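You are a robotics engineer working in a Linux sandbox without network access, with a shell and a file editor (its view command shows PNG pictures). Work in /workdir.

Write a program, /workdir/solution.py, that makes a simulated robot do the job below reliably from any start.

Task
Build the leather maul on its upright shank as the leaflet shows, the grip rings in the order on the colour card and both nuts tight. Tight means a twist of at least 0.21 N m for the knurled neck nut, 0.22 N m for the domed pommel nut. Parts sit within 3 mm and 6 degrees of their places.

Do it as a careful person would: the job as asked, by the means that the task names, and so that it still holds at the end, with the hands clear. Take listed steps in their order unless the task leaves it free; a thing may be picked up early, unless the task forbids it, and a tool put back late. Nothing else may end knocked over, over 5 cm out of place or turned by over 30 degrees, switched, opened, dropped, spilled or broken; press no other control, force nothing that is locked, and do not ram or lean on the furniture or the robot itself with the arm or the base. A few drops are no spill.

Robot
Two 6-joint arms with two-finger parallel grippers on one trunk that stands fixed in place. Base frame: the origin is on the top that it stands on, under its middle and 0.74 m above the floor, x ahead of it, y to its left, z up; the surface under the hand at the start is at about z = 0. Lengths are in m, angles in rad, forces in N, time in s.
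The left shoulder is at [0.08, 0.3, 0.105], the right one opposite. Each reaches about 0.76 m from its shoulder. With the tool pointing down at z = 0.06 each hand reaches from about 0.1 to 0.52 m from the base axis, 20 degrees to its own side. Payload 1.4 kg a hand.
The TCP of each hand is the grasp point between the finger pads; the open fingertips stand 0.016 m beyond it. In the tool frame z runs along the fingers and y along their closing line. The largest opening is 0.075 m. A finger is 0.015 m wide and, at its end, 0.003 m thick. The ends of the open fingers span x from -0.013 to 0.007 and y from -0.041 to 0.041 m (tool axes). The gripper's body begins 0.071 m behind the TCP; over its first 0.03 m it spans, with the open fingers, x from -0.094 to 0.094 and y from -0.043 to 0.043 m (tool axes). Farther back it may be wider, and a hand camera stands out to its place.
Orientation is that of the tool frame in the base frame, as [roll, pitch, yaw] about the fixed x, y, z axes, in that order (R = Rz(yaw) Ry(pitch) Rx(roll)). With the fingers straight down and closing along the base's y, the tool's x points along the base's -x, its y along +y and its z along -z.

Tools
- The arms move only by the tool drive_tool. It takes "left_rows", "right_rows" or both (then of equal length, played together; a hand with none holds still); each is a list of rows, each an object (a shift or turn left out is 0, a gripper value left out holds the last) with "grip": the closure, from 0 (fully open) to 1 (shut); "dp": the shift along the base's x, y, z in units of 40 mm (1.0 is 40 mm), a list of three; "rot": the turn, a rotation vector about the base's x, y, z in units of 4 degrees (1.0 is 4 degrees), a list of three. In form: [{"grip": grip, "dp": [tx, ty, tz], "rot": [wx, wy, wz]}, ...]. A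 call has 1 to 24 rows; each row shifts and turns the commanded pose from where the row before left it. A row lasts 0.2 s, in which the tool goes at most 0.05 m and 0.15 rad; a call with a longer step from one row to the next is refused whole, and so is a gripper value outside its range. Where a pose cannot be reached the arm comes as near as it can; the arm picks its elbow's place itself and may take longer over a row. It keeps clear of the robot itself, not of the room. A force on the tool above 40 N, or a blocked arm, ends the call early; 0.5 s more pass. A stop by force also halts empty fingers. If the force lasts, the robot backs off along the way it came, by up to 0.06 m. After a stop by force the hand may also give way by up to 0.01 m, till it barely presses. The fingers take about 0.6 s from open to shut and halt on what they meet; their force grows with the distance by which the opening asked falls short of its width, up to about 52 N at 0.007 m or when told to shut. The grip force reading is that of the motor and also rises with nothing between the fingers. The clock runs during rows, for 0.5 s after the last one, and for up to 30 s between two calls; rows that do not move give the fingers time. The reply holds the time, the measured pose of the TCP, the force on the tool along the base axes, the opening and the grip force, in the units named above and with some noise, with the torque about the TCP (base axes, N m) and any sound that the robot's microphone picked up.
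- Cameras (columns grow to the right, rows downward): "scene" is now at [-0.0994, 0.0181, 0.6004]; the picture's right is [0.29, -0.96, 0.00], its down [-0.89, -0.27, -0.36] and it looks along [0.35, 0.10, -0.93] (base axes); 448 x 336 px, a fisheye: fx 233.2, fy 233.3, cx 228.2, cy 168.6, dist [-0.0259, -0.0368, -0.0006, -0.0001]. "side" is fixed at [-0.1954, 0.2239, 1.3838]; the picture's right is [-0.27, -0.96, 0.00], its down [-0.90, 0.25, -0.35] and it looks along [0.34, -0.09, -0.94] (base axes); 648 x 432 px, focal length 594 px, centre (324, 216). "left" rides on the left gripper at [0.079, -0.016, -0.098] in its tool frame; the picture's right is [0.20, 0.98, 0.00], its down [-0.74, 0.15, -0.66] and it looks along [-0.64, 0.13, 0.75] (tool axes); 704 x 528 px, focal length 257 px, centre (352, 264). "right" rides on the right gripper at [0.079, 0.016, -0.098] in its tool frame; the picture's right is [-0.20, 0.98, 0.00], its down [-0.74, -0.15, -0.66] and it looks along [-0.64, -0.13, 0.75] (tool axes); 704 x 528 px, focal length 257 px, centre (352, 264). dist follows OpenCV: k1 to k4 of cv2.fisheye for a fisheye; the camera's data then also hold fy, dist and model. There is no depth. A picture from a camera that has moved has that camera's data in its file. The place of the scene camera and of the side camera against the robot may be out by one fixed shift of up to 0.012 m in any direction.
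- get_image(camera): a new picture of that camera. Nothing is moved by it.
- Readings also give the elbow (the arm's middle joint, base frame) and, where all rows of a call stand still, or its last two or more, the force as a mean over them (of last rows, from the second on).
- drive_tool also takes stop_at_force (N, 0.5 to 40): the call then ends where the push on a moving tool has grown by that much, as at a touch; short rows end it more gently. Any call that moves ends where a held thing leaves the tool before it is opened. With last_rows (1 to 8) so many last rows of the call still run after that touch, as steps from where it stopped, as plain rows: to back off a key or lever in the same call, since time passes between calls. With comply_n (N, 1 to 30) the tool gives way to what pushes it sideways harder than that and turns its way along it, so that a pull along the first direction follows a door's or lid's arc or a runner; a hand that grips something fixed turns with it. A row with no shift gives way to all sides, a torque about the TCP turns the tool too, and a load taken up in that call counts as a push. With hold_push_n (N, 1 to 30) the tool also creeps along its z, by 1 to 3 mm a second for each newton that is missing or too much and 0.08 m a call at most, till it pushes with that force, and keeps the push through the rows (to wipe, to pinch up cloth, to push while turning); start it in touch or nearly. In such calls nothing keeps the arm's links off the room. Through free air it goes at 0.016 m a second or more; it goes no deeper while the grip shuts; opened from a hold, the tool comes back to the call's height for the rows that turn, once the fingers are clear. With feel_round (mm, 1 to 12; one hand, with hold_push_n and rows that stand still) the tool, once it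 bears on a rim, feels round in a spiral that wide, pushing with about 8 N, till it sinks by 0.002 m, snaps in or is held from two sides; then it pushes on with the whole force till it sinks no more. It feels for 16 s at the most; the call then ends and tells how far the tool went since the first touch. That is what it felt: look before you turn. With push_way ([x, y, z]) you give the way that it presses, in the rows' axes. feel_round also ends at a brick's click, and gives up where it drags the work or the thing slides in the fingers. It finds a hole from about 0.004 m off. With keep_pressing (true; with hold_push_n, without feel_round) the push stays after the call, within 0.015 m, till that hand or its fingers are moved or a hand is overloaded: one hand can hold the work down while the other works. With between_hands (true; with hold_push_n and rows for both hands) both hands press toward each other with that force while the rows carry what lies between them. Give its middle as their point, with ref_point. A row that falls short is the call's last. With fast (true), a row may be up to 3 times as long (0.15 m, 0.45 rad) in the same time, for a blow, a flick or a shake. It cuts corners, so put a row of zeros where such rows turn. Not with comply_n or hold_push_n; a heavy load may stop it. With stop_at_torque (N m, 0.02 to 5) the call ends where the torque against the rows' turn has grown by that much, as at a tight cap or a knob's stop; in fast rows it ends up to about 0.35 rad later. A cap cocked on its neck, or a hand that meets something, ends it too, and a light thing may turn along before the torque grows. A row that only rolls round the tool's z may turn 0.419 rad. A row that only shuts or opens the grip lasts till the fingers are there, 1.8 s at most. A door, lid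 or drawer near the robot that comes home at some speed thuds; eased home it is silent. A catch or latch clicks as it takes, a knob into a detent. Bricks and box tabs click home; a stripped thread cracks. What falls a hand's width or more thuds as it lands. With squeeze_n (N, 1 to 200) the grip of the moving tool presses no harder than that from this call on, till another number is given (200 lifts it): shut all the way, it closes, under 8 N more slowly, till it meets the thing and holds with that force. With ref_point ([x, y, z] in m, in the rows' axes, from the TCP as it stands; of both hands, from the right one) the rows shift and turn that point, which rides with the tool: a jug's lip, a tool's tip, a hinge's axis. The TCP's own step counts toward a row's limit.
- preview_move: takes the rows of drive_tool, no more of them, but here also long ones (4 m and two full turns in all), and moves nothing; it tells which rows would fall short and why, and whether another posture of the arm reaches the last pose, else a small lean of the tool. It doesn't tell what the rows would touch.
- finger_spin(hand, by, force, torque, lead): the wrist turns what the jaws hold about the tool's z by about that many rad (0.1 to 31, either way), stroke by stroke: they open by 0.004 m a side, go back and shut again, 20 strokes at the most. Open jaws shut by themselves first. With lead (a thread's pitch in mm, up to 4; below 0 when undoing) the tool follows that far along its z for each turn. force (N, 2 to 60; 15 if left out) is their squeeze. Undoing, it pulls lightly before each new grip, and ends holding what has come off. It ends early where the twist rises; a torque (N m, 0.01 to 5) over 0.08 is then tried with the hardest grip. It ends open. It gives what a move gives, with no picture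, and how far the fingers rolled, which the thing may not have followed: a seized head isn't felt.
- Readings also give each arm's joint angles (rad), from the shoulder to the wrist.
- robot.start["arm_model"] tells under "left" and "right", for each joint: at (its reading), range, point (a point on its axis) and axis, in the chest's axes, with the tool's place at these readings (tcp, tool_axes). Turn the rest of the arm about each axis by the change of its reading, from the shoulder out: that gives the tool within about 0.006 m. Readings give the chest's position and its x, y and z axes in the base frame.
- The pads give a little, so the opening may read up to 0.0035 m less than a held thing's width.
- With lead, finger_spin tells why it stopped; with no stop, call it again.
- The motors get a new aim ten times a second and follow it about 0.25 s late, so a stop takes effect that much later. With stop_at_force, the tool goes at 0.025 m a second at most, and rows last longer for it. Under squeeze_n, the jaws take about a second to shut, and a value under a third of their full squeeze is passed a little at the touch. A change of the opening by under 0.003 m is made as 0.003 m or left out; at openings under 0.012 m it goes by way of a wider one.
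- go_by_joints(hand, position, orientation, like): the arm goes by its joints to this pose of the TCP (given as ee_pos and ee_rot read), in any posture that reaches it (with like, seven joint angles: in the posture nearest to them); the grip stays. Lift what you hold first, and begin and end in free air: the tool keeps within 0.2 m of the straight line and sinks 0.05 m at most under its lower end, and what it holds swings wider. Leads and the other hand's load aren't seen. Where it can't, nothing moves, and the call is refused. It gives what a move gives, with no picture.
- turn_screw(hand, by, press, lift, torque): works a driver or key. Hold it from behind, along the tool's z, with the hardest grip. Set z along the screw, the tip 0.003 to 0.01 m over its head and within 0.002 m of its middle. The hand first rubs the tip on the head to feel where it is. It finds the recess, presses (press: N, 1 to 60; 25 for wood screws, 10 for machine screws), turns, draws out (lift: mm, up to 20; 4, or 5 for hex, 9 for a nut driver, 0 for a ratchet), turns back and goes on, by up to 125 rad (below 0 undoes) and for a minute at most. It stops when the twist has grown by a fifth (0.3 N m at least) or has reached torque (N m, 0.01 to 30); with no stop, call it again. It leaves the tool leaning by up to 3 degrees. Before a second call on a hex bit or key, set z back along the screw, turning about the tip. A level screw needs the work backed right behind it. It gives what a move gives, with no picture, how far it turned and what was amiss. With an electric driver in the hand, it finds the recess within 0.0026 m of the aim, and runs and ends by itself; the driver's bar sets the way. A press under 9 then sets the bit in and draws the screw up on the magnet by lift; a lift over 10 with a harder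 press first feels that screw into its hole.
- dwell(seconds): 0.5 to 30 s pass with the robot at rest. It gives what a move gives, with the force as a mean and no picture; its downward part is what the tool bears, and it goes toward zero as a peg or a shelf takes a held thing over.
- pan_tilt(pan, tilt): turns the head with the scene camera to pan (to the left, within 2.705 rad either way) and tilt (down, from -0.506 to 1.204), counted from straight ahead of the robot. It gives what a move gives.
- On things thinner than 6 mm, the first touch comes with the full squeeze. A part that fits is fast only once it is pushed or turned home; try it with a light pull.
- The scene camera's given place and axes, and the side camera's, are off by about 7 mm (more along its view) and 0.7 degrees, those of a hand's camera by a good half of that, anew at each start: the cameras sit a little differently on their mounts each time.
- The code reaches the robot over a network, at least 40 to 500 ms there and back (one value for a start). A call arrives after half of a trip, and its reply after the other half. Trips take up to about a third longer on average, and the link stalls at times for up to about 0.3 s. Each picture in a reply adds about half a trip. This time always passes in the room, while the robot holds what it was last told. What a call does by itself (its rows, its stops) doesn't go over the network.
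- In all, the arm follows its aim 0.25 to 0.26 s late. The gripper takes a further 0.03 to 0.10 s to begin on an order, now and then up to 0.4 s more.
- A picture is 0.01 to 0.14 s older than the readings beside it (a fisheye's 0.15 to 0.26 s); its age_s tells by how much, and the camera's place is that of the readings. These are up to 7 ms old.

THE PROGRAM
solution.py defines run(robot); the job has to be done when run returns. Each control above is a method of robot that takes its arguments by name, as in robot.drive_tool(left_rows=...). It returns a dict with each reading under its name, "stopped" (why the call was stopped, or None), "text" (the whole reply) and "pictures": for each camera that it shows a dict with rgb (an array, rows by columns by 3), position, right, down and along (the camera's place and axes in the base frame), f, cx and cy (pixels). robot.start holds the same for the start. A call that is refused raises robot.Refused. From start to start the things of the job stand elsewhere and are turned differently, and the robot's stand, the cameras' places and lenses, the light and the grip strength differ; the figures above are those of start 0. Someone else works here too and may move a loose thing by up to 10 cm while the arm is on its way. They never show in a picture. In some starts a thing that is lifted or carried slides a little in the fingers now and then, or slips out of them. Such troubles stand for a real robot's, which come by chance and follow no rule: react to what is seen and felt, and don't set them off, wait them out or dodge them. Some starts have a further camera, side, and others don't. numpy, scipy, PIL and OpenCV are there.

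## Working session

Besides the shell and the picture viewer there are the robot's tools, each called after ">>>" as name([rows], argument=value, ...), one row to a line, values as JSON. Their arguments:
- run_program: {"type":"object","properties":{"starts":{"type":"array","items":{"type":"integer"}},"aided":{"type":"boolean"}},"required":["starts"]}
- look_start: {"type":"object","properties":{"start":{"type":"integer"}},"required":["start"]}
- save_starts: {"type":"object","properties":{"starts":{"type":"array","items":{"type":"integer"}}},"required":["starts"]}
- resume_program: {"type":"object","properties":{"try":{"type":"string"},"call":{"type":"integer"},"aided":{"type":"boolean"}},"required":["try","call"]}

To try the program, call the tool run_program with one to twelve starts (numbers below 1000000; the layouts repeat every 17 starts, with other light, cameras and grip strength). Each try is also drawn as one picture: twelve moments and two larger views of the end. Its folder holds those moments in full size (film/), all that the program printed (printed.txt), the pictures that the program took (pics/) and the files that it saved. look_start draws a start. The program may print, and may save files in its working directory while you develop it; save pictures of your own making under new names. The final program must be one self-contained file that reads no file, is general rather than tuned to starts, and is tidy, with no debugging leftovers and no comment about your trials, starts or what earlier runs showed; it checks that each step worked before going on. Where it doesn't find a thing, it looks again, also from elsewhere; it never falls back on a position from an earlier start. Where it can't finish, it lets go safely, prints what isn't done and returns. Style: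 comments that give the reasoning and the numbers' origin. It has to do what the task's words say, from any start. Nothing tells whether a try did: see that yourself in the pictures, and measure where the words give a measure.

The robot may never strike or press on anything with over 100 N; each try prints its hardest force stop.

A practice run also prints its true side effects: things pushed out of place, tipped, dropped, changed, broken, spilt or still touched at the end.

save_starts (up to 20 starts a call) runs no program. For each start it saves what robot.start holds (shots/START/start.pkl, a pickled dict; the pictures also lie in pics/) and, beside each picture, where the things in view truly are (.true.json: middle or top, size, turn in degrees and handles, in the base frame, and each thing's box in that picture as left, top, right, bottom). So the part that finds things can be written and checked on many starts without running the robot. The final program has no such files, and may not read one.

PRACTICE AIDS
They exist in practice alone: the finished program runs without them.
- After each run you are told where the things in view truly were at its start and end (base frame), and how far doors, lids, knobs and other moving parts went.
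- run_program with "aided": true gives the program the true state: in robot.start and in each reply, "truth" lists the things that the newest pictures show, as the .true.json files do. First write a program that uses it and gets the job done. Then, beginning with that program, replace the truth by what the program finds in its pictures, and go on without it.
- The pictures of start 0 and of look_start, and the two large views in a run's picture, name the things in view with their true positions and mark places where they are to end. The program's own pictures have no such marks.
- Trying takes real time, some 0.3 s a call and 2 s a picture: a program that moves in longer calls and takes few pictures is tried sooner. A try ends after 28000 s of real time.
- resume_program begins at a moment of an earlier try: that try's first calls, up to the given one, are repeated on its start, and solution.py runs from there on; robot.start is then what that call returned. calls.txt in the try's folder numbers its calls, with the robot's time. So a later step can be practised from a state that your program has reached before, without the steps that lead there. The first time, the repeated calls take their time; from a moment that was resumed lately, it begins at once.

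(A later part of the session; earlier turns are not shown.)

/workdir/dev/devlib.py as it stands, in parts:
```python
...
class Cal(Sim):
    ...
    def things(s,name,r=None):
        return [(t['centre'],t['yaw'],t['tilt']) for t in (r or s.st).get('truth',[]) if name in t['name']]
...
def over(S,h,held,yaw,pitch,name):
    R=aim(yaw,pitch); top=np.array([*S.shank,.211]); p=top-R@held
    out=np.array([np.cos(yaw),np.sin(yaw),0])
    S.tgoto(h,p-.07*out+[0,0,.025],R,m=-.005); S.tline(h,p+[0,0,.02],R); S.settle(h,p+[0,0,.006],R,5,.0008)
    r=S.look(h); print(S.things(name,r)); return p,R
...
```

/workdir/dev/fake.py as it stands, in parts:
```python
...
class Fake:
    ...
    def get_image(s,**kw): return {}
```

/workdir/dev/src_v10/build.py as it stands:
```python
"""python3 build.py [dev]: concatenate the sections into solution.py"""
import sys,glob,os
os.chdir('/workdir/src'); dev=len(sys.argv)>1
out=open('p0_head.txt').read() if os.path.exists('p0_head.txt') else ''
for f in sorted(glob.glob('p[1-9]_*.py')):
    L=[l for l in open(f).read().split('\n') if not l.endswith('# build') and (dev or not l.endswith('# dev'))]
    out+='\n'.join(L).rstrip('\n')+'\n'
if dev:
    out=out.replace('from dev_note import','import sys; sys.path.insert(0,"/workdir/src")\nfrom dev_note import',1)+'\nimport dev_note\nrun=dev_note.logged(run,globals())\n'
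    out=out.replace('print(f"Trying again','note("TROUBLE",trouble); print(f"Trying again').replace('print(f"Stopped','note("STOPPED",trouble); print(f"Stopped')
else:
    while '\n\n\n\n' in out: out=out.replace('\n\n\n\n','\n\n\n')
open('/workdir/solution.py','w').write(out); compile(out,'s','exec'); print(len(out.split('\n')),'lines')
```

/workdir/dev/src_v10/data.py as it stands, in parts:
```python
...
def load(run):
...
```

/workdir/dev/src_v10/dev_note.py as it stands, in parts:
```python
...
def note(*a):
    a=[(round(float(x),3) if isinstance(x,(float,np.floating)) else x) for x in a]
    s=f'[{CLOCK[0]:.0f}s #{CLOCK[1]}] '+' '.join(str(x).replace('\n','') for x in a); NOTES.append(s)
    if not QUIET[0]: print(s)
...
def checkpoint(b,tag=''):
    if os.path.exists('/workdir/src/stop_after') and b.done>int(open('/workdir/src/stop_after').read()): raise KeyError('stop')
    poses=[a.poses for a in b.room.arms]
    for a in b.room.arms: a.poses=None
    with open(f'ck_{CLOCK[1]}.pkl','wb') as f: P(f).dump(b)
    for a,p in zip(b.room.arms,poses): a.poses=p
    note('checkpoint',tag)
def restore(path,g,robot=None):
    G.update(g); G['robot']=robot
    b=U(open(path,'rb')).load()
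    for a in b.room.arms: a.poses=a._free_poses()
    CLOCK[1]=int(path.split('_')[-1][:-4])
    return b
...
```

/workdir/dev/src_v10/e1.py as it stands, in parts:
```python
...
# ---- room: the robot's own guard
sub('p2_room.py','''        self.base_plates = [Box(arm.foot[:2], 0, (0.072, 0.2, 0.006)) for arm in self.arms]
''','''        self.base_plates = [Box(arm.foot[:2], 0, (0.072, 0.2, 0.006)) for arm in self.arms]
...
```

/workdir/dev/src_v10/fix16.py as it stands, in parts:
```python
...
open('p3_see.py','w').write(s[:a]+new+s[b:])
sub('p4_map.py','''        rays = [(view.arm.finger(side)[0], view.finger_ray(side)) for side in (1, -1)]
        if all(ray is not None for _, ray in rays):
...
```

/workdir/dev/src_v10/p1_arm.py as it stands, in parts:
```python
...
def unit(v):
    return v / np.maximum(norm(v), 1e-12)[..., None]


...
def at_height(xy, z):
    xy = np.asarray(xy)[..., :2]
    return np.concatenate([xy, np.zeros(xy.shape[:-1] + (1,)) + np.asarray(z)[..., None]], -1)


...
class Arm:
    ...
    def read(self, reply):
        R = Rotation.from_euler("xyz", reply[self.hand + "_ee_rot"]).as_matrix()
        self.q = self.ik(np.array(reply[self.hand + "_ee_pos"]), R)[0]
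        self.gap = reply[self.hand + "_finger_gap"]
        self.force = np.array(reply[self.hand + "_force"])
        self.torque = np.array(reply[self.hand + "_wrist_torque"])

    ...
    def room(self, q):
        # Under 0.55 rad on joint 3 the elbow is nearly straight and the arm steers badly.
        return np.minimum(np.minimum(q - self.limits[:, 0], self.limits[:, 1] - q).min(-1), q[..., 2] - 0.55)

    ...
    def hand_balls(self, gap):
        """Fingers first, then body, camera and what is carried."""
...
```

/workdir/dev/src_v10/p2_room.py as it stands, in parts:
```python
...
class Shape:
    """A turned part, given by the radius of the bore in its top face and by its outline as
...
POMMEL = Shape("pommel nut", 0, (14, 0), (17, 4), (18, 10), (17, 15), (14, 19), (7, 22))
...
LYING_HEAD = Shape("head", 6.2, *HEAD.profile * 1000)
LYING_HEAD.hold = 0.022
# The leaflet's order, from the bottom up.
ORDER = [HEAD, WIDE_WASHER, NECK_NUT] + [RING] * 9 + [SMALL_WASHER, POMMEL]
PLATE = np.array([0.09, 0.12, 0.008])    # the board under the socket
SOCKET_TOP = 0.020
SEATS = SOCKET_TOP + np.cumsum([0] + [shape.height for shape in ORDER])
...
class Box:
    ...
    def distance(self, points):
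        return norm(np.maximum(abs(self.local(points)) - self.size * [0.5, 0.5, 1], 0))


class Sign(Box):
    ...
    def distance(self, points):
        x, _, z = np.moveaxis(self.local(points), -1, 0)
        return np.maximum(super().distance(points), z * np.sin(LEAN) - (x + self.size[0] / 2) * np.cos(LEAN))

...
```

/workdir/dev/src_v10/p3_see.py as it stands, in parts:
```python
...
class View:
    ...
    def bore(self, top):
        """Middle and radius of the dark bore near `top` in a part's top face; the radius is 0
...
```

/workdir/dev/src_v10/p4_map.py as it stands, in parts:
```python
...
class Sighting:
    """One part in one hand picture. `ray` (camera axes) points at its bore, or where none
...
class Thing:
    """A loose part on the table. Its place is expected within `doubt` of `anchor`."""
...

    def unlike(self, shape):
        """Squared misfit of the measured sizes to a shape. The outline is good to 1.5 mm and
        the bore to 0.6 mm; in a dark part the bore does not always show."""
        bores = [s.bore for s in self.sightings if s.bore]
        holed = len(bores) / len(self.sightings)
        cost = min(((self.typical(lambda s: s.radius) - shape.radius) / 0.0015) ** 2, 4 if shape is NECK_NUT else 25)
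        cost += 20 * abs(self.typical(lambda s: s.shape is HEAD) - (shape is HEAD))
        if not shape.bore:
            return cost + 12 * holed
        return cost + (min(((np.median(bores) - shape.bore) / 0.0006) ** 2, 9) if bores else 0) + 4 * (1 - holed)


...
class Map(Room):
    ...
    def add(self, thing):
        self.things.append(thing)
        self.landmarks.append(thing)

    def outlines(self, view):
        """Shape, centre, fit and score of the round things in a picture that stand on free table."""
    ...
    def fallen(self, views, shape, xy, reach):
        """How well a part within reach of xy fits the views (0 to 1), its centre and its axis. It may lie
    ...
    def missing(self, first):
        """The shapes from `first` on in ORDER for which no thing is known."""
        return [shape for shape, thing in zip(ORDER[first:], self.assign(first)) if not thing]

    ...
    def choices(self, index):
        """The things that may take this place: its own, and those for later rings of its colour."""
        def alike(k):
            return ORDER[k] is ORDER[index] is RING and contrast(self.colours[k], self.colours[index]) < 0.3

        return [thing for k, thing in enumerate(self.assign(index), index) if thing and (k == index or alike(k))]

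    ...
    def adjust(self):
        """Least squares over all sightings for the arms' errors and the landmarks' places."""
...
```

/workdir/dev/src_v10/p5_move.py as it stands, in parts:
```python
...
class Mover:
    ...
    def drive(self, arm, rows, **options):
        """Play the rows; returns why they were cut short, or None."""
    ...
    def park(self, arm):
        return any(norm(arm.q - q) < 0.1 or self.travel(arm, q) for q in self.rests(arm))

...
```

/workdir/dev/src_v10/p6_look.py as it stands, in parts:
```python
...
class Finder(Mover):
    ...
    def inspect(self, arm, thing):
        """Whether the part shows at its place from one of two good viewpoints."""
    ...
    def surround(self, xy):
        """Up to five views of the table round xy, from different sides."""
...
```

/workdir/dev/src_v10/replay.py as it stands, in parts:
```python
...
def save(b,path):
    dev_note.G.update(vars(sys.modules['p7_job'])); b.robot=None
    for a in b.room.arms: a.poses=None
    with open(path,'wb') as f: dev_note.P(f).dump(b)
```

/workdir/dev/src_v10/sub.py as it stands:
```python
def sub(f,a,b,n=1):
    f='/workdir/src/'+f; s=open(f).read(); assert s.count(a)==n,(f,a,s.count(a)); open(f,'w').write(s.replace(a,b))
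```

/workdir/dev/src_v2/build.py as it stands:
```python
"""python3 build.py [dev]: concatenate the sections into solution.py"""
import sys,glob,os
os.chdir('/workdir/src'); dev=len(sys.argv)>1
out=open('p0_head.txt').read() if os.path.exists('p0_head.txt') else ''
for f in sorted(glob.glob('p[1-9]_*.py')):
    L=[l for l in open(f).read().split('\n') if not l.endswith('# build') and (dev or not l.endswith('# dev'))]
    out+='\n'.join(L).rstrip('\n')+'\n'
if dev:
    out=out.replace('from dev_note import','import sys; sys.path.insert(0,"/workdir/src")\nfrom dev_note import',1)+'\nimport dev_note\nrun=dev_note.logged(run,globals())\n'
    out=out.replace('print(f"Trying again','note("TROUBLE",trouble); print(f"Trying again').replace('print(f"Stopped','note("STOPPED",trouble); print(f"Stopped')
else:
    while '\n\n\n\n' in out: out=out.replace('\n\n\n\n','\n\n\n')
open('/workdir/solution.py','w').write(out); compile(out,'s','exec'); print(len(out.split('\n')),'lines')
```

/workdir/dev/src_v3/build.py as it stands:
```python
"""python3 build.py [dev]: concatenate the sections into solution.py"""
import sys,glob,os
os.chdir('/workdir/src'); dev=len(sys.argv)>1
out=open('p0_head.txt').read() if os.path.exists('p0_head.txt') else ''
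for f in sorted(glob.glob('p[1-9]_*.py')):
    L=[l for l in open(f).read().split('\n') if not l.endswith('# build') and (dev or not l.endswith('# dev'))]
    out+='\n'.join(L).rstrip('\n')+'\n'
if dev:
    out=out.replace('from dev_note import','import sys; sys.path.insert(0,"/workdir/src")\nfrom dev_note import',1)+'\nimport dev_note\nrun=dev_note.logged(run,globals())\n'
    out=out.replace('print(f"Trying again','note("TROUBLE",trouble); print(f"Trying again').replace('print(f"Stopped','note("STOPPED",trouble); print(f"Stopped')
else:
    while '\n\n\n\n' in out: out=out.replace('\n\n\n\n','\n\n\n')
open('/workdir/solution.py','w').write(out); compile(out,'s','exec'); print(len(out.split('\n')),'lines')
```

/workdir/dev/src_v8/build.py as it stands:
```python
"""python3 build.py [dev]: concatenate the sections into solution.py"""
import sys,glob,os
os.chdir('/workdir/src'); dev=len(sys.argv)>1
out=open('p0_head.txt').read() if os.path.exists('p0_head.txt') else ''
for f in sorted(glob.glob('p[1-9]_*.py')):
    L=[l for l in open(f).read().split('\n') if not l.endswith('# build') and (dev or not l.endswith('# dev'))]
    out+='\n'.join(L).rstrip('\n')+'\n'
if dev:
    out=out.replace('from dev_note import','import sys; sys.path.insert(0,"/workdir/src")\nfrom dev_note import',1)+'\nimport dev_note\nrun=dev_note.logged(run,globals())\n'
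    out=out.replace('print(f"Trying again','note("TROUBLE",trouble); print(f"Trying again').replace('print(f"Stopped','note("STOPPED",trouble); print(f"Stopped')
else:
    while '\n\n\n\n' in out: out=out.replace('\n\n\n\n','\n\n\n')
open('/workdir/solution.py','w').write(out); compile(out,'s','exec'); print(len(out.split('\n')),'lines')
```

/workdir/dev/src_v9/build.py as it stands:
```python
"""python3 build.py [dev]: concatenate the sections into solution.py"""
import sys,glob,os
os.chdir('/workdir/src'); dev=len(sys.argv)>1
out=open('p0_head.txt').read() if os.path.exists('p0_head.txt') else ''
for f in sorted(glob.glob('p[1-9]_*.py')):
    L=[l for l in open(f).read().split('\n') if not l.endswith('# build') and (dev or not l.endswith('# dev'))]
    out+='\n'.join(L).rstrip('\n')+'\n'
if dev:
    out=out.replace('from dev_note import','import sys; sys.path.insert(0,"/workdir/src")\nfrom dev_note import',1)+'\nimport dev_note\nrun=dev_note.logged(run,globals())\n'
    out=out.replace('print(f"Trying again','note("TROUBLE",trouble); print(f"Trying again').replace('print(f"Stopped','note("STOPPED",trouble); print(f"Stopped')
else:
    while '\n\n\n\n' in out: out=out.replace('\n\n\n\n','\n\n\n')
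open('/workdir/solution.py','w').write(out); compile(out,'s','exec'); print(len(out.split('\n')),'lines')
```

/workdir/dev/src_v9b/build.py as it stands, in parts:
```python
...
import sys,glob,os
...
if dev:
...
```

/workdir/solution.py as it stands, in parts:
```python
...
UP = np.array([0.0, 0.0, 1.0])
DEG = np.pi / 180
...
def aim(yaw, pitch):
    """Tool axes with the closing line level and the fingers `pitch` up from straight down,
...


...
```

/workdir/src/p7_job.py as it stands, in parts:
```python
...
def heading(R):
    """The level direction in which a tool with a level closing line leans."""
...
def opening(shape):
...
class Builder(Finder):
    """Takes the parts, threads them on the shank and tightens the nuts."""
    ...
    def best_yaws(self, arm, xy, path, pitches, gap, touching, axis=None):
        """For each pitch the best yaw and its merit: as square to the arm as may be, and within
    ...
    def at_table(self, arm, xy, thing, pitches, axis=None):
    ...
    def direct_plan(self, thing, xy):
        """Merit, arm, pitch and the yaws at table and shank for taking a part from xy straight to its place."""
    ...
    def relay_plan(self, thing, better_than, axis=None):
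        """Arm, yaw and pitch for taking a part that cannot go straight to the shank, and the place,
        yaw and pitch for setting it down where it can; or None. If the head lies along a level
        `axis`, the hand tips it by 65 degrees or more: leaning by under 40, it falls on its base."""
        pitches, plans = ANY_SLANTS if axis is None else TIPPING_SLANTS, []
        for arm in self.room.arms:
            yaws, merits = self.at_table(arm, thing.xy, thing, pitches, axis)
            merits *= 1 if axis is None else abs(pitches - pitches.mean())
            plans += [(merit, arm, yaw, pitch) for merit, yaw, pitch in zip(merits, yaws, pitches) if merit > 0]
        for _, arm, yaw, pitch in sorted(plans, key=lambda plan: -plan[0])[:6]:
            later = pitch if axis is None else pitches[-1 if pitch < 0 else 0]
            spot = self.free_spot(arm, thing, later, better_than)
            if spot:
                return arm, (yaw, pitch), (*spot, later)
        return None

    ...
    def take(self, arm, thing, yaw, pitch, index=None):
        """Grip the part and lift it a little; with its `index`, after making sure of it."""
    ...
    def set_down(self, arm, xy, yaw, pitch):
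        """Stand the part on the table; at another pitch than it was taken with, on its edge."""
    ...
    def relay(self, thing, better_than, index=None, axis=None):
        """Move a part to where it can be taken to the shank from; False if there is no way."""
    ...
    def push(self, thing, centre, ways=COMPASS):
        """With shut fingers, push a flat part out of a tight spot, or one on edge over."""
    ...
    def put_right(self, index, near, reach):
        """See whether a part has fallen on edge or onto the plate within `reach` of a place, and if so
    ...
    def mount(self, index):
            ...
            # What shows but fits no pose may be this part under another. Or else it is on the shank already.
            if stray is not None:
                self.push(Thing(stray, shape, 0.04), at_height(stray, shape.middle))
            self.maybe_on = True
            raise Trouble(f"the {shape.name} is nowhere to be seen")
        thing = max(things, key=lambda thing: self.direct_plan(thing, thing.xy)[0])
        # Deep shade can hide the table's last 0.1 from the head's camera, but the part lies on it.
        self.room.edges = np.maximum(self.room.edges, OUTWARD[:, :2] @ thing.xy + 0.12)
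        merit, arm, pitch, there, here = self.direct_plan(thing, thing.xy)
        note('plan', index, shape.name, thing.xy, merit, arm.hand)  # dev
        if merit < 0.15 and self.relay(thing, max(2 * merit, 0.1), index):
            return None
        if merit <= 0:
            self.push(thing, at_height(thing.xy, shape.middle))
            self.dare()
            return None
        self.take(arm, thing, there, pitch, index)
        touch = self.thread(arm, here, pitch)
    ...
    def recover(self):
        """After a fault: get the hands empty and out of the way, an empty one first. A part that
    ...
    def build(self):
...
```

```bash
cd /workdir/src; grep -n "checkpoint" ../runs/067_start321/notes.txt | tail -5; tail -40 ../runs/067_start321/notes.txt | cut -c1-200 | head -24; sed -n 788,812p p7_job.py; grep -n "def put_right" -A24 p7_job.py | cut -c1-170
```

```text
265:[1050s #606] checkpoint 12
281:[1092s #630] checkpoint on
283:[1092s #631] checkpoint 13
297:[1140s #658] checkpoint catch
300:[1149s #663] checkpoint on
[1117s #644] gap 35.6
[1117s #644] carry [11, 8, 5] 0.035
[1128s #650]       rod clarity 0.211
[1128s #650]    rod left 0.6 range 0.139
[1128s #651]       rod clarity 0.113
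[1128s #651]    part [ 1. -1.] 3.0 0.818
[1128s #651]    rod right -0.0 range 0.268
[1128s #651] align [-0.88 -0.07  0.  ]
[1135s #656] aimed [-0.25  0.01  5.91]
[1138s #657] sunk 3.806 [-0.17  0.94 -3.81] [ 0.9 -0.7 -0.8]
[1140s #658] checkpoint catch
[1145s #660] pulled 1.846 [ 1.2 -0.9 -6. ]
[1147s #662] let go 0
[1149s #663] checkpoint on
[1149s #663] close in left 55.0 [   7.92 -102.08]
[1168s #673] stroke 3 -0.8 35.2 [0.04, 0.07, 0.03] [-0.9  0.5  0.7] [ 0.45 -1.69  0.74] 54.9
[1182s #680] stroke 3 -0.8 35.2 [0.05, 0.02, 0.05] [-0.5  0.7 -0.7] [-0.33 -1.14  1.23] 54.4
[1195s #687] stroke 3 -0.8 35.2 [0.01, 0.01, 0.02] [-0.1 -0.3 -2. ] [ 0.24 -1.02 -0.05] 54.3
[1208s #694] stroke 3 -0.8 35.2 [0.06, 0.05, -0.01] [-0.4  0.5 -0.2] [ 0.84 -0.16 -0.44] 54.8
[1222s #701] stroke 3 -0.8 35.2 [-0.03, 0.04, 0.08] [-0.3  0.  -0.2] [-1.02 -0.36  0.58] 55.0
[1235s #708] stroke 3 -1.2 34.8 [-0.01, 0.1, 0.04] [ 0.3 -0.5  1.5] [-0.39 -1.02  0.55] 55.1
[1249s #716] stroke 3 -1.2 34.8 [0.05, 0.09, 0.05] [ 1.7  0.6 -0.5] [-0.57 -1.08  0.27] 55.3
[1263s #723] stroke 3 -0.8 35.2 [0.05, 0.06, 0.04] [-0.6  0.5 -0.2] [ 0.11 -0.16  0.63] 55.0
[1275s #729] stroke 3 -1.2 34.8 [0.0, 0.05, 0.03] [-0.5 -0.2 -0.8] [ 0.7  -0.39 -1.1 ] 54.5
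        self.find_fixtures()
        self.survey()
        self.read_card()
        if not self.room.missing(0):
            self.room.things = [thing for thing in self.room.things if thing.sightings]
        self.room.adjust()

    def build(self):
        while self.done < len(ORDER):
            for attempt in range(18):
                checkpoint(self, self.done)  # dev
                try:
                    if attempt:
                        self.recover()
                    if self.put_on(self.done):
                        break
                except Trouble as trouble:
                    self.faults += 1
                    print(f"Trying again: {trouble}.")
            else:
                raise Trouble(f"the {ORDER[self.done].name} could not be put on")
            self.done += 1
            self.begin_part()


315:    def put_right(self, index, near, reach):
316-        """See whether a part has fallen on edge or onto the plate within `reach` of a place, and if so
317-        get it flat onto free table."""
318-        room = self.room
319-        views, shape = self.surround(near), (room.missing(index) or [ORDER[index]])[0]
320-        score, centre, axis = room.fallen(views, shape, near, reach) if views else (0, UP, UP)
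321-        note('fallen', len(views), score, centre, axis)  # dev
322-        flat, thing = axis[2] > 0.5, Thing(centre[:2], shape, 0.04)
323-        in_order = centre[2] < shape.middle + 0.002 and any(t and norm(t.xy - thing.xy) < 0.012 for t in room.assign(index))
324-        if score < 0.22 or in_order:
325-            return False
326-        room.things = [t for t in room.things if norm(t.xy - thing.xy) > 0.012]
327-        room.add(thing)
328-        if shape is HEAD and not flat:
329-            thing.shape = LYING_HEAD
330-        # Where no hand can tip the head, a push may, and at least gives it another place.
331-        if not (self.relay(thing, 0.1) if flat else shape is HEAD and self.relay(thing, 0, axis=axis)):
332-            # The pommel has to fall on its base.
333-            self.push(thing, centre, COMPASS if flat else [-axis] if shape is POMMEL else [-axis, axis])
334-        return True
335-
336-    # ---- threading
337-
338-    def low_way(self, arm, goal, yaw, pitch, touching):
339-        """Postures for three legs that take the TCP to `goal` with the part level: low over the
```

```bash
cd /workdir/src; cat > resume.py <<'EOF'
b=dev_note.restore('/workdir/runs/067_start321/ck_631.pkl',globals(),robot); room=b.room
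for a in room.arms: b.drive(a,[{}])
def truth(tag):
    T=robot.get_image(camera='scene').get('truth') or []
    r=[(t['centre'],t['yaw'],t['tilt']) for t in T if 'pommel' in t['name']]
    note(tag,r); print(tag,r)
truth('before')
thing=room.choices(13)[0]
arm,here,there=b.relay_plan(thing,0,UP); print(arm.hand,here,there)
b.take(arm,thing,*here); b.set_down(arm,*there); b.park(arm); robot.dwell(seconds=2); truth('on edge')
checkpoint(b,'edge'); print('ck',dev_note.CLOCK)
way=heading(aim(*there[1:]))*np.sign(here[1]-there[2])
b.push(room.things[-1],at_height(there[0],POMMEL.radius),[way]); b.recover(); robot.dwell(seconds=2); truth('pushed')
checkpoint(b,'pushed'); print('ck',dev_note.CLOCK)
b.inspect(arm,room.things[-1])
EOF
python3 build.py dev
```

```text
2389 lines
```

>>> resume_program(try="067_start321", call=631, aided=true)

```text
start 321: the program ran to its end; ended at 1193 s after 47 calls; force stops 0; side effects: none; picture: runs/068_start321/film.png
truly, at the start (base frame, m): maul head middle [0.231, 0.21, 0.03], turned 108.0 degrees; wide brass washer middle [0.464, 0.119, 0.004], turned -30.0 degrees; leather grip ring middle [0.167, -0.007, 0.005], turned 128.0 degrees; leather grip ring middle [0.44, -0.037, 0.005], turned 5.0 degrees; leather grip ring middle [0.246, -0.262, 0.005], turned -122.0 degrees; leather grip ring middle [0.387, 0.157, 0.005], turned -128.0 degrees; leather grip ring middle [0.373, 0.313, 0.005], turned 167.0 degrees; leather grip ring middle [0.224, -0.093, 0.005], turned -162.0 degrees; leather grip ring middle [0.219, 0.095, 0.005], turned -29.0 degrees; leather grip ring middle [0.302, -0.102, 0.005], turned 98.0 degrees; leather grip ring middle [0.39, -0.125, 0.005], turned -160.0 degrees;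 small brass washer middle [0.356, -0.225, 0.004], turned -47.0 degrees; knurled neck nut middle [0.311, -0.165, 0.007], turned -178.0 degrees; domed pommel nut middle [0.251, -0.182, 0.011], turned -158.0 degrees; colour card middle [0.579, 0.253, 0.068], turned -85.0 degrees; leaflet middle [0.599, -0.24, 0.133], turned -90.0 degrees
truly, at the end (base frame, m): maul head middle [0.33, 0.01, 0.05], turned 84.0 degrees; wide brass washer middle [0.33, 0.01, 0.084], turned -47.0 degrees; leather grip ring middle [0.329, 0.01, 0.107], turned 151.0 degrees; leather grip ring middle [0.33, 0.01, 0.177], turned 28.0 degrees; leather grip ring middle [0.33, 0.011, 0.167], turned -99.0 degrees; leather grip ring middle [0.33, 0.01, 0.137], turned -150.0 degrees; leather grip ring middle [0.33, 0.01, 0.147], turned 118.0 degrees; leather grip ring middle [0.33, 0.01, 0.157], turned -142.0 degrees; leather grip ring middle [0.33, 0.01, 0.127], turned -11.0 degrees; leather grip ring middle [0.33, 0.01, 0.117], turned 110.0 degrees; leather grip ring middle [0.33, 0.01, 0.187], turned -162.0 degrees; small brass washer middle [0.33, 0.011, 0.196], turned -12.0 degrees; knurled neck nut middle [0.33, 0.01, 0.095], turned -176.0 degrees; domed pommel nut middle [0.193, -0.094, 0.011], turned -69.0 degrees; maul shank middle [0.33, 0.01, 0.11], turned -91.0 degrees; leaflet middle [0.599, -0.24, 0.133], turned -90.0 degrees
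before [([0.251, -0.182, 0.011], -158.0, 0)]
left (np.float64(-1.192226595430612), np.float64(0.6981317007977318)) (array([ 0.16, -0.1 ]), np.float64(0.14078838201349764), np.float64(-0.6108652381980153))
on edge [([0.193, -0.094, 0.011], -69.0, 180)]
ck [1150.2, 660]
pushed [([0.193, -0.094, 0.011], -69.0, 180)]
ck [1183.2, 674]
end [1193.0, 678] 4 39
```

```bash
cd /workdir/runs/068_start321; ls pics; cut -c1-170 notes.txt | tail -22; python3 - <<'EOF'
from PIL import Image
import glob
f=sorted(glob.glob('pics/*left.png')+glob.glob('pics/*right.png'))[-1]; print(f)
im=Image.open(f); im.save('/workdir/dev/v1.png')
EOF
```

```text
689_right.json
689_right.png
692_scene.json
692_scene.png
718_scene.json
718_scene.png
732_scene.json
732_scene.png
736_left.json
736_left.png
[1094s #634] before [([0.251, -0.182, 0.011], -158.0, 0)]
[1115s #643] take pommel nut left -68 40 off [ 0.95 -0.48  1.25] map [0. 0.]
[1118s #645] gap 35.6
[1118s #645] carry False 0.023
[1150s #660] on edge [([0.193, -0.094, 0.011], -69.0, 180)]
[1150s #660] checkpoint edge
[1150s #660] topple left [ 0.16 -0.1   0.02] 1 [ 0.13 -0.1   0.03] [ 0.18 -0.1   0.03]
[1183s #674] pushed [([0.193, -0.094, 0.011], -69.0, 180)]
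[1183s #674] checkpoint pushed
pics/736_left.png
```

View /workdir/dev/v1.png

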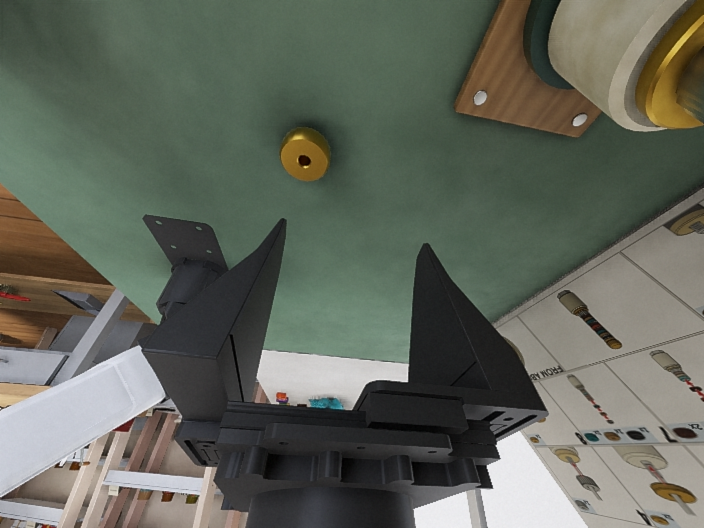

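```bash
cd /workdir/src; cat > resume.py <<'EOF'
b=dev_note.restore('/workdir/runs/068_start321/ck_674.pkl',globals(),robot); room=b.room
for a in room.arms: b.drive(a,[{}])
def truth(tag):
    T=robot.get_image(camera='scene').get('truth') or []
    r=[(t['centre'],t['yaw'],t['tilt']) for t in T if 'pommel' in t['name']]
    note(tag,r); print(tag,r); return r[0] if r else None
def here():
    room.things=[]; t=Thing(np.array(truth('at')[0][:2]),POMMEL,.04); room.add(t); return t
for take_pitch,down_pitch in ((-35,50),(40,-45),(-35,58)):
    thing=here(); b.tried=[]
    for arm in room.arms:
        y,m=b.at_table(arm,thing.xy,thing,np.array([take_pitch*DEG]))
        xy=np.array([.18,-.06])
        y2,m2=b.best_yaws(arm,xy,[(0,.012,0),(0,.05,0)],np.array([down_pitch*DEG]),opening(POMMEL),thing)
        print(arm.hand,take_pitch,down_pitch,y,m,y2,m2)
        if m[0]>0 and m2[0]>-.3: break
    else: continue
    try:
        b.take(arm,thing,y[0],take_pitch*DEG); b.set_down(arm,xy,y2[0],down_pitch*DEG)
    except Trouble as t: print(t)
    b.recover(); robot.dwell(seconds=2); r=truth('after')
    if r[2]!=180: break
checkpoint(b,'x'); print(dev_note.CLOCK)
EOF
python3 - <<'EOF'
from PIL import Image
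im=Image.open('/workdir/runs/068_start321/pics/736_left.png').crop((265,113,345,193)).resize((480,480),Image.LANCZOS); im.save('/workdir/dev/v1.png')
EOF
```

```text
(no output)
```

>>> resume_program(try="068_start321", call=674, aided=true)

```text
start 321: the program ran to its end; ended at 1237 s after 28 calls; force stops 0; side effects: none; picture: runs/069_start321/film.png
truly, at the start (base frame, m): maul head middle [0.231, 0.21, 0.03], turned 108.0 degrees; wide brass washer middle [0.464, 0.119, 0.004], turned -30.0 degrees; leather grip ring middle [0.167, -0.007, 0.005], turned 128.0 degrees; leather grip ring middle [0.44, -0.037, 0.005], turned 5.0 degrees; leather grip ring middle [0.246, -0.262, 0.005], turned -122.0 degrees; leather grip ring middle [0.387, 0.157, 0.005], turned -128.0 degrees; leather grip ring middle [0.373, 0.313, 0.005], turned 167.0 degrees; leather grip ring middle [0.224, -0.093, 0.005], turned -162.0 degrees; leather grip ring middle [0.219, 0.095, 0.005], turned -29.0 degrees; leather grip ring middle [0.302, -0.102, 0.005], turned 98.0 degrees; leather grip ring middle [0.39, -0.125, 0.005], turned -160.0 degrees; small brass washer middle [0.356, -0.225, 0.004], turned -47.0 degrees; knurled neck nut middle [0.311, -0.165, 0.007], turned -178.0 degrees; domed pommel nut middle [0.251, -0.182, 0.011], turned -158.0 degrees; colour card middle [0.579, 0.253, 0.068], turned -85.0 degrees; leaflet middle [0.599, -0.24, 0.133], turned -90.0 degrees
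truly, at the end (base frame, m): maul head middle [0.33, 0.01, 0.05], turned 84.0 degrees; wide brass washer middle [0.33, 0.01, 0.084], turned -47.0 degrees; leather grip ring middle [0.33, 0.01, 0.177], turned 28.0 degrees; leather grip ring middle [0.33, 0.011, 0.167], turned -99.0 degrees; leather grip ring middle [0.33, 0.01, 0.137], turned -150.0 degrees; leather grip ring middle [0.33, 0.01, 0.147], turned 118.0 degrees; leather grip ring middle [0.33, 0.01, 0.157], turned -142.0 degrees; leather grip ring middle [0.33, 0.01, 0.187], turned -162.0 degrees; small brass washer middle [0.33, 0.011, 0.196], turned -12.0 degrees; domed pommel nut middle [0.193, -0.042, 0.018], turned 57.0 degrees; maul shank middle [0.33, 0.01, 0.11], turned -91.0 degrees
at [([0.193, -0.094, 0.011], -69.0, 180)]
left -35 50 [0.22] [-0.22] [-1.25] [0.05]
right -35 50 [-0.35] [0.8] [2.57] [-0.02]
after [([0.193, -0.042, 0.018], 57.0, 90)]
[1236.4, 702]
end [1236.4, 702] 2 20
```

```bash
cd /workdir/src; cat > resume.py <<'EOF'
b=dev_note.restore('/workdir/runs/068_start321/ck_674.pkl',globals(),robot); room=b.room
for a in room.arms: b.drive(a,[{}])
room.things=[]; xy=np.array([.193,-.094])
views=b.surround(xy)
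for v in views:
    for shape,centre,fit,score in room.outlines(v):
        s=Sighting(v,shape,centre,fit); t=Thing(s.xy,s.shape,.1); t.sightings.append(s)
        print(v.arm.hand,shape.name,'->',s.shape.name,round(fit,2),round(s.fit,2),round(score,2),'xy',(s.xy-xy)*1e3,'r',round(s.radius*1e3,1),round(s.bore*1e3,1),'rng',round(s.range,2),'unl',round(min(map(t.unlike,ORDER)),1),round(t.unlike(POMMEL),1))
    top,r=v.bore(at_height(xy,.022)); print('   bore',(top-at_height(xy,.022))*1e3,r*1e3,'slope',np.degrees(np.arcsin(-unit(at_height(xy,.02)-v.p)[2])).round())
print([(t.xy,t.shape.name,len(t.sightings)) for t in room.things],room.missing(13))
print(room.fallen(views,POMMEL,xy,.04))
EOF
```

```text
(no output)
```

>>> resume_program(try="068_start321", call=674)

```text
start 321: the program ran to its end; ended at 1222 s after 17 calls; force stops 0; side effects: none; picture: runs/070_start321/film.png
truly, at the start (base frame, m): maul head middle [0.231, 0.21, 0.03], turned 108.0 degrees; wide brass washer middle [0.464, 0.119, 0.004], turned -30.0 degrees; leather grip ring middle [0.167, -0.007, 0.005], turned 128.0 degrees; leather grip ring middle [0.44, -0.037, 0.005], turned 5.0 degrees; leather grip ring middle [0.246, -0.262, 0.005], turned -122.0 degrees; leather grip ring middle [0.387, 0.157, 0.005], turned -128.0 degrees; leather grip ring middle [0.373, 0.313, 0.005], turned 167.0 degrees; leather grip ring middle [0.224, -0.093, 0.005], turned -162.0 degrees; leather grip ring middle [0.219, 0.095, 0.005], turned -29.0 degrees; leather grip ring middle [0.302, -0.102, 0.005], turned 98.0 degrees; leather grip ring middle [0.39, -0.125, 0.005], turned -160.0 degrees; small brass washer middle [0.356, -0.225, 0.004], turned -47.0 degrees;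 knurled neck nut middle [0.311, -0.165, 0.007], turned -178.0 degrees; domed pommel nut middle [0.251, -0.182, 0.011], turned -158.0 degrees; colour card middle [0.579, 0.253, 0.068], turned -85.0 degrees; leaflet middle [0.599, -0.24, 0.133], turned -90.0 degrees
truly, at the end (base frame, m): maul head middle [0.33, 0.01, 0.05], turned 84.0 degrees; wide brass washer middle [0.33, 0.01, 0.084], turned -47.0 degrees; leather grip ring middle [0.329, 0.01, 0.107], turned 151.0 degrees; leather grip ring middle [0.33, 0.01, 0.177], turned 28.0 degrees; leather grip ring middle [0.33, 0.011, 0.167], turned -99.0 degrees; leather grip ring middle [0.33, 0.01, 0.137], turned -150.0 degrees; leather grip ring middle [0.33, 0.01, 0.147], turned 118.0 degrees; leather grip ring middle [0.33, 0.01, 0.157], turned -142.0 degrees; leather grip ring middle [0.33, 0.01, 0.127], turned -11.0 degrees; leather grip ring middle [0.33, 0.01, 0.117], turned 110.0 degrees; leather grip ring middle [0.33, 0.01, 0.187], turned -162.0 degrees; small brass washer middle [0.33, 0.011, 0.196], turned -12.0 degrees; knurled neck nut middle [0.33, 0.01, 0.095], turned -176.0 degrees; domed pommel nut middle [0.193, -0.094, 0.011], turned -69.0 degrees; maul shank middle [0.33, 0.01, 0.11], turned -91.0 degrees
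left ring -> ring 0.7 0.7 0.84 xy [ -0.34 -10.13] r 18.6 4.4 rng 0.25 unl 3.0 12.1
   bore [ 0.41 -0.03  0.  ] 4.1243267 slope 50.0
left wide washer -> wide washer 0.45 0.45 0.82 xy [  6.69 -12.24] r 21.6 4.8 rng 0.26 unl 4.9 17.9
   bore [ 0.07 -0.6   0.  ] 4.3857117 slope 47.0
right ring -> ring 0.71 0.71 0.85 xy [6.6  3.81] r 18.4 4.1 rng 0.27 unl 2.6 12.1
   bore [-1.5  -2.17  0.  ] 3.8929794 slope 50.0
right wide washer -> wide washer 0.48 0.48 0.81 xy [-2.5 10.9] r 21.9 4.5 rng 0.25 unl 6.4 18.8
   bore [ 1.32 -1.37  0.  ] 4.156876 slope 47.0
right ring -> ring 0.71 0.71 0.82 xy [9.97 1.74] r 18.7 4.2 rng 0.27 unl 3.1 12.2
   bore [-1.03 -1.67  0.  ] 3.934083 slope 46.0
[(array([ 0.2 , -0.09]), 'ring', 2)] []
(np.float64(0.6514161825180054), array([ 0.19, -0.1 ,  0.02]), array([0.42, 0.  , 0.91]))
end [1221.2, 691] 5 19
```

```bash
cd /workdir/src; export OMP_NUM_THREADS=1; cat ck.py | head -20; cat > t73.py <<'EOF'
import sys,glob,numpy as np
sys.path.insert(0,'/workdir'); import solution as S, dev_note
dev_note.QUIET[0]=True; g=vars(S)
for d in sorted(glob.glob('/workdir/runs/06[0167]_*')):
    L=[l for l in open(d+'/notes.txt') if 'checkpoint 13' in l]
    n=L[0].split('#')[1].split(']')[0]
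    b=dev_note.U(open(f'{d}/ck_{n}.pkl','rb')); dev_note.G.update(g); dev_note.G['robot']=None; b=b.load()
    t=b.room.choices(13)
    if not t: print(d[-12:],n,'none'); continue
    t=t[0]; out=[]
    for a in b.room.arms:
        for p in (50,-35):
            R=S.aim(0.,p*S.DEG); h=a.hand_balls(.052)[12-6:]; h=h[[i for i in range(len(h)) if i>=12 or i in (5,)]] if 0 else a.hand_balls(.052)
            z=((h[:,:3]-S.FINGERTIPS)@R.T)[:,2]-h[:,3]; out.append(round(z[12:].min()*1e3,1))
    print(d[-12:],n,len(t.sightings),sum(bool(s.bore) for s in t.sightings),out,end=' | ')
EOF
python3 t73.py
```

```text
import sys,glob,pickle
import p7_job,dev_note
from p7_job import *
def cks(run): return sorted(glob.glob(f'/workdir/runs/{run}/ck_*.pkl'),key=lambda p:int(p.split('_')[-1][:-4]))
def get(path,poses=False):
    dev_note.G.update(vars(p7_job)); dev_note.G['robot']=None
    b=dev_note.U(open(path,'rb')).load()
    if poses:
        for a in b.room.arms: a.poses=a._free_poses()
    return b
060_start235 624 14 0 [np.float64(-10.6), np.float64(16.4), np.float64(-10.8), np.float64(16.4)] | 060_start239 869 21 0 [np.float64(-11.0), np.float64(16.4), np.float64(-10.7), np.float64(16.4)] | 060_start243 691 1 0 [np.float64(-10.4), np.float64(16.4), np.float64(-11.0), np.float64(16.4)] | 060_start256 614 8 0 [np.float64(-10.5), np.float64(16.4), np.float64(-11.5), np.float64(16.4)] | 060_start263 771 15 0 [np.float64(-10.5), np.float64(16.4), np.float64(-11.1), np.float64(16.4)] | 060_start267 671 8 0 [np.float64(-10.7), np.float64(16.4), np.float64(-11.0), np.float64(16.4)] | 060_start268 718 12 0 [np.float64(-10.7), np.float64(16.4), np.float64(-10.9), np.float64(16.4)] | 060_start269 703 13 0 [np.float64(-10.3), np.float64(16.4), np.float64(-10.9), np.float64(16.4)] | 060_start271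 739 4 0 [np.float64(-10.4), np.float64(16.4), np.float64(-11.3), np.float64(16.4)] | 060_start276 664 6 0 [np.float64(-10.5), np.float64(16.4), np.float64(-11.3), np.float64(16.4)] | 060_start280 701 3 0 [np.float64(-10.8), np.float64(16.4), np.float64(-10.7), np.float64(16.4)] | 060_start281 645 6 0 [np.float64(-10.4), np.float64(16.4), np.float64(-10.9), np.float64(16.4)] | 061_start270 666 10 0 [np.float64(-10.6), np.float64(16.4), np.float64(-10.8), np.float64(16.4)] | 061_start272 643 1 0 [np.float64(-10.5), np.float64(16.4), np.float64(-10.7), np.float64(16.4)] | 061_start273 649 13 0 [np.float64(-10.7), np.float64(16.4), np.float64(-10.6), np.float64(16.4)] | 061_start274 662 12 0 [np.float64(-10.5), np.float64(16.4), np.float64(-10.9), np.float64(16.4)] | 061_start275 698 9 0 [np.float64(-10.4), np.float64(16.4), np.float64(-11.2), np.float64(16.4)] | 061_start277 706 12 0 [np.float64(-10.4), np.float64(16.4), np.float64(-11.2), np.float64(16.4)] | 061_start278 620 4 0 [np.float64(-10.9), np.float64(16.4), np.float64(-11.3), np.float64(16.4)] | 061_start279 652 6 0 [np.float64(-10.5), np.float64(16.4), np.float64(-10.6), np.float64(16.4)] | 061_start282 629 1 0 [np.float64(-10.5), np.float64(16.4), np.float64(-10.9), np.float64(16.4)] | 061_start283 645 13 0 [np.float64(-10.8), np.float64(16.4), np.float64(-10.8), np.float64(16.4)] | 061_start285 651 7 0 [np.float64(-10.6), np.float64(16.4), np.float64(-10.6), np.float64(16.4)] | 061_start288 713 5 0 [np.float64(-10.6), np.float64(16.4), np.float64(-10.8), np.float64(16.4)] | 066_start298 635 6 0 [np.float64(-10.6), np.float64(16.4), np.float64(-11.0), np.float64(16.4)] | 066_start299 670 5 0 [np.float64(-11.2), np.float64(16.4), np.float64(-10.5), np.float64(16.4)] | 066_start300 674 9 0 [np.float64(-10.6), np.float64(16.4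), np.float64(-11.2), np.float64(16.4)] | 066_start301 650 8 0 [np.float64(-10.6), np.float64(16.4), np.float64(-10.9), np.float64(16.4)] | 066_start302 634 5 0 [np.float64(-10.5), np.float64(16.4), np.float64(-11.1), np.float64(16.4)] | 066_start303 633 11 0 [np.float64(-10.8), np.float64(16.4), np.float64(-10.7), np.float64(16.4)] | 066_start304 646 10 0 [np.float64(-10.5), np.float64(16.4), np.float64(-10.5), np.float64(16.4)] | 066_start305 758 7 0 [np.float64(-10.9), np.float64(16.4), np.float64(-11.4), np.float64(16.4)] | 066_start306 571 8 0 [np.float64(-10.9), np.float64(16.4), np.float64(-10.4), np.float64(16.4)] | 066_start307 682 10 0 [np.float64(-10.7), np.float64(16.4), np.float64(-11.0), np.float64(16.4)] | 066_start308 674 13 0 [np.float64(-10.7), np.float64(16.4), np.float64(-11.3), np.float64(16.4)] | 066_start309 649 2 0 [np.float64(-10.3), np.float64(16.4), np.float64(-10.6), np.float64(16.4)] | 067_start310 674 4 0 [np.float64(-10.6), np.float64(16.4), np.float64(-11.3), np.float64(16.4)] | 067_start311 636 13 0 [np.float64(-10.5), np.float64(16.4), np.float64(-11.3), np.float64(16.4)] | 067_start312 631 4 0 [np.float64(-10.8), np.float64(16.4), np.float64(-11.2), np.float64(16.4)] | 067_start313 673 11 0 [np.float64(-10.6), np.float64(16.4), np.float64(-10.8), np.float64(16.4)] | 067_start314 758 11 0 [np.float64(-10.6), np.float64(16.4), np.float64(-10.3), np.float64(16.4)] | 067_start315 624 1 0 [np.float64(-10.3), np.float64(16.4), np.float64(-10.8), np.float64(16.4)] | 067_start316 625 1 0 [np.float64(-10.4), np.float64(16.4), np.float64(-10.3), np.float64(16.4)] | 067_start317 704 10 0 [np.float64(-10.3), np.float64(16.4), np.float64(-11.2), np.float64(16.4)] | 067_start318 663 7 0 [np.float64(-10.8), np.float64(16.4), np.float64(-11.3), np.float64(16.4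)] | 067_start319 663 6 0 [np.float64(-10.7), np.float64(16.4), np.float64(-10.6), np.float64(16.4)] | 067_start320 658 14 0 [np.float64(-10.8), np.float64(16.4), np.float64(-10.7), np.float64(16.4)] | 067_start321 631 8 0 [np.float64(-10.3), np.float64(16.4), np.float64(-11.3), np.float64(16.4)] | 
```

```bash
cd /workdir/src; export OMP_NUM_THREADS=1; grep -n "LYING_HEAD" p*.py | cut -c1-150; python3 - <<'EOF'
from sub import sub
sub('p2_room.py','''LYING_HEAD.hold = 0.022
''','''LYING_HEAD.hold = 0.022
# On its dome the pommel is pinched by its rim, which leaves the camera room over the table.
UPTURNED_POMMEL = Shape("pommel nut", 4.2, *POMMEL.profile * [1000, -1000] + [0, 22])
UPTURNED_POMMEL.hold = 0.016
''')
sub('p4_map.py','''    def unlike(self, shape):
''','''    def holed(self):
        """The share of the sightings that show a bore."""
        return np.mean([s.bore > 0 for s in self.sightings])

    def unlike(self, shape):
''')
sub('p4_map.py','''        holed = len(bores) / len(self.sightings)
''','')
sub('p4_map.py','return cost + 12 * holed','return cost + 12 * self.holed()')
sub('p4_map.py','+ 4 * (1 - holed)','+ 4 * (1 - self.holed())')
sub('p7_job.py','''        yaw and pitch for setting it down where it can; or None. If the head lies along a level
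        `axis`, the hand tips it by 65 degrees or more: leaning by under 40, it falls on its base."""''','''        yaw and pitch for setting it down where it can; or None. Given the part's `axis`, the hand tips
        it by 65 to 85 degrees. That stands up a lying head, which falls on its base from under 40."""''')
sub('p7_job.py','''    # ---- threading
''','''    def turn_up(self, index, thing):
        """A pommel that shows its bore has fallen on its dome. It is stood on edge and then pushed over."""
        thing.shape = UPTURNED_POMMEL
        # Its place was reckoned from the bore, which lies higher than a ring's.
        self.room.adjust()
        if self.relay(thing, 0, index, UP):
            self.put_right(index, self.lost_at, 0.05)
        else:
            self.push(thing, at_height(thing.xy, POMMEL.middle))

    # ---- threading
''')
sub('p7_job.py','''        merit, arm, pitch, there, here = self.direct_plan(thing, thing.xy)
''','''        if shape is POMMEL and thing.holed() > 0.5:
            self.turn_up(index, thing)
            return None
        merit, arm, pitch, there, here = self.direct_plan(thing, thing.xy)
''')
EOF
sed -n '/def best_yaws/,/return yaws/p' p7_job.py
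cat > resume.py <<'EOF'
import os,glob
run,call,pre=open('/workdir/src/case').read().split()
b=dev_note.restore(f'/workdir/runs/{run}/ck_{call}.pkl',globals(),robot); room=b.room
for a in room.arms: b.drive(a,[{}])
def truth(tag):
    T=robot.get_image(camera='scene').get('truth') or []
    r=[(t['centre'],t['tilt']) for t in T if 'pommel' in t['name']]
    note(tag,r); print(dev_note.CLOCK[1],tag,r); return r[0] if r else None
if pre!='0':
    thing=room.choices(13)[0]; keep=Builder.relay_plan.__globals__['TIPPING_SLANTS']
    Builder.relay_plan.__globals__['TIPPING_SLANTS']=np.array([-35,30,35,40])*DEG
    arm,here,there=b.relay_plan(thing,0,UP); Builder.relay_plan.__globals__['TIPPING_SLANTS']=keep
    b.take(arm,thing,*here); b.set_down(arm,*there); b.recover(); r=truth('flipped')
    if pre=='2' and r:
        rng=np.random.default_rng(); room.things=[]; thing=Thing(np.array(r[0][:2]),POMMEL,.04); room.add(thing)
        for _ in range(200):
            arm=room.arms[rng.integers(2)]; xy=rng.uniform([.12,-.4],[.5,.4]); p=np.array([20*DEG])
            (y,m),(y2,m2)=b.at_table(arm,thing.xy,thing,p),b.at_table(arm,xy,thing,p)
            if min(m[0],m2[0])>.2 and room.plate.distance(at_height(xy,0))>.03: break
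        b.take(arm,thing,y[0],p[0]); b.set_down(arm,xy,y2[0],p[0]); b.recover(); r=truth('moved')
room.things=[]; b.tried=[]; b.faults=1
checkpoint(b,'upturned')
for name in ('set_down','push','take'):
    def wrap(f,name):
        def h(self,*a,**k):
            r=f(self,*a,**k); truth('after '+name+(' %.0f'%(a[3]/DEG) if name!='push' else '')); return r
        return h
    setattr(Builder,name,wrap(getattr(Builder,name),name))
if pre!='3':
    def stop(self,arm,*a): raise KeyError('threading')
    Builder.thread=stop
try: b.build(); b.recover()
except KeyError: pass
EOF
echo "068_start321 674 0" > case; python3 build.py dev
```

```text
p2_room.py:31:LYING_HEAD = Shape("head", 6.2, *HEAD.profile * 1000)
p2_room.py:32:LYING_HEAD.hold = 0.022
p7_job.py:235:        self.grip(arm, 0, squeeze=45 if shape in (HEAD, LYING_HEAD) else 30)
p7_job.py:329:            thing.shape = LYING_HEAD
    def best_yaws(self, arm, xy, path, pitches, gap, touching, axis=None):
        """For each pitch the best yaw and its merit: as square to the arm as may be, and within
        12 degrees of a level `axis`."""
        aside = np.arange(-84, 85, 7) * DEG
        yaws = np.arctan2(*(xy - arm.foot[:2])[::-1]) + aside
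        ways = grid(yaws, pitches).T
        merit = self.rate(arm, xy, path, *ways, gap, touching) * self.novelty(arm, xy, *ways)
        if axis is not None:
            merit *= abs(turn(2, ways[0])[..., 1] @ axis) < np.sin(12 * DEG)
        merit = merit.reshape(len(yaws), -1) * (1 - 0.15 * abs(aside[:, None]))
        return yaws[merit.argmax(0)], merit.max(0)
2408 lines
```

>>> resume_program(try="068_start321", call=674, aided=true)

```text
start 321: the program ran to its end; ended at 1349 s after 81 calls; force stops 0; side effects: maul pommel is still touched; picture: runs/071_start321/film.png
truly, at the start (base frame, m): maul head middle [0.231, 0.21, 0.03], turned 108.0 degrees; wide brass washer middle [0.464, 0.119, 0.004], turned -30.0 degrees; leather grip ring middle [0.167, -0.007, 0.005], turned 128.0 degrees; leather grip ring middle [0.44, -0.037, 0.005], turned 5.0 degrees; leather grip ring middle [0.246, -0.262, 0.005], turned -122.0 degrees; leather grip ring middle [0.387, 0.157, 0.005], turned -128.0 degrees; leather grip ring middle [0.373, 0.313, 0.005], turned 167.0 degrees; leather grip ring middle [0.224, -0.093, 0.005], turned -162.0 degrees; leather grip ring middle [0.219, 0.095, 0.005], turned -29.0 degrees; leather grip ring middle [0.302, -0.102, 0.005], turned 98.0 degrees; leather grip ring middle [0.39, -0.125, 0.005], turned -160.0 degrees; small brass washer middle [0.356, -0.225, 0.004], turned -47.0 degrees; knurled neck nut middle [0.311, -0.165, 0.007], turned -178.0 degrees; domed pommel nut middle [0.251, -0.182, 0.011], turned -158.0 degrees; colour card middle [0.579, 0.253, 0.068], turned -85.0 degrees; leaflet middle [0.599, -0.24, 0.133], turned -90.0 degrees
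truly, at the end (base frame, m): maul head middle [0.33, 0.01, 0.05], turned 84.0 degrees; wide brass washer middle [0.33, 0.01, 0.084], turned -47.0 degrees; leather grip ring middle [0.33, 0.01, 0.177], turned 28.0 degrees; leather grip ring middle [0.33, 0.01, 0.157], turned -142.0 degrees; leather grip ring middle [0.33, 0.01, 0.187], turned -162.0 degrees; small brass washer middle [0.33, 0.011, 0.196], turned -12.0 degrees; knurled neck nut middle [0.33, 0.01, 0.095], turned -176.0 degrees; domed pommel nut middle [0.183, -0.121, 0.039], turned -24.0 degrees; maul shank middle [0.33, 0.01, 0.11], turned -91.0 degrees; leaflet middle [0.599, -0.24, 0.133], turned -90.0 degrees
690 after take -35 [([0.194, -0.095, 0.046], 179)]
700 after set_down 50 [([0.189, -0.098, 0.018], 90)]
728 after push [([0.184, -0.129, 0.018], 90)]
755 after take 35 [([0.183, -0.121, 0.039], 87)]
end [1349.0, 755] 15 67
```

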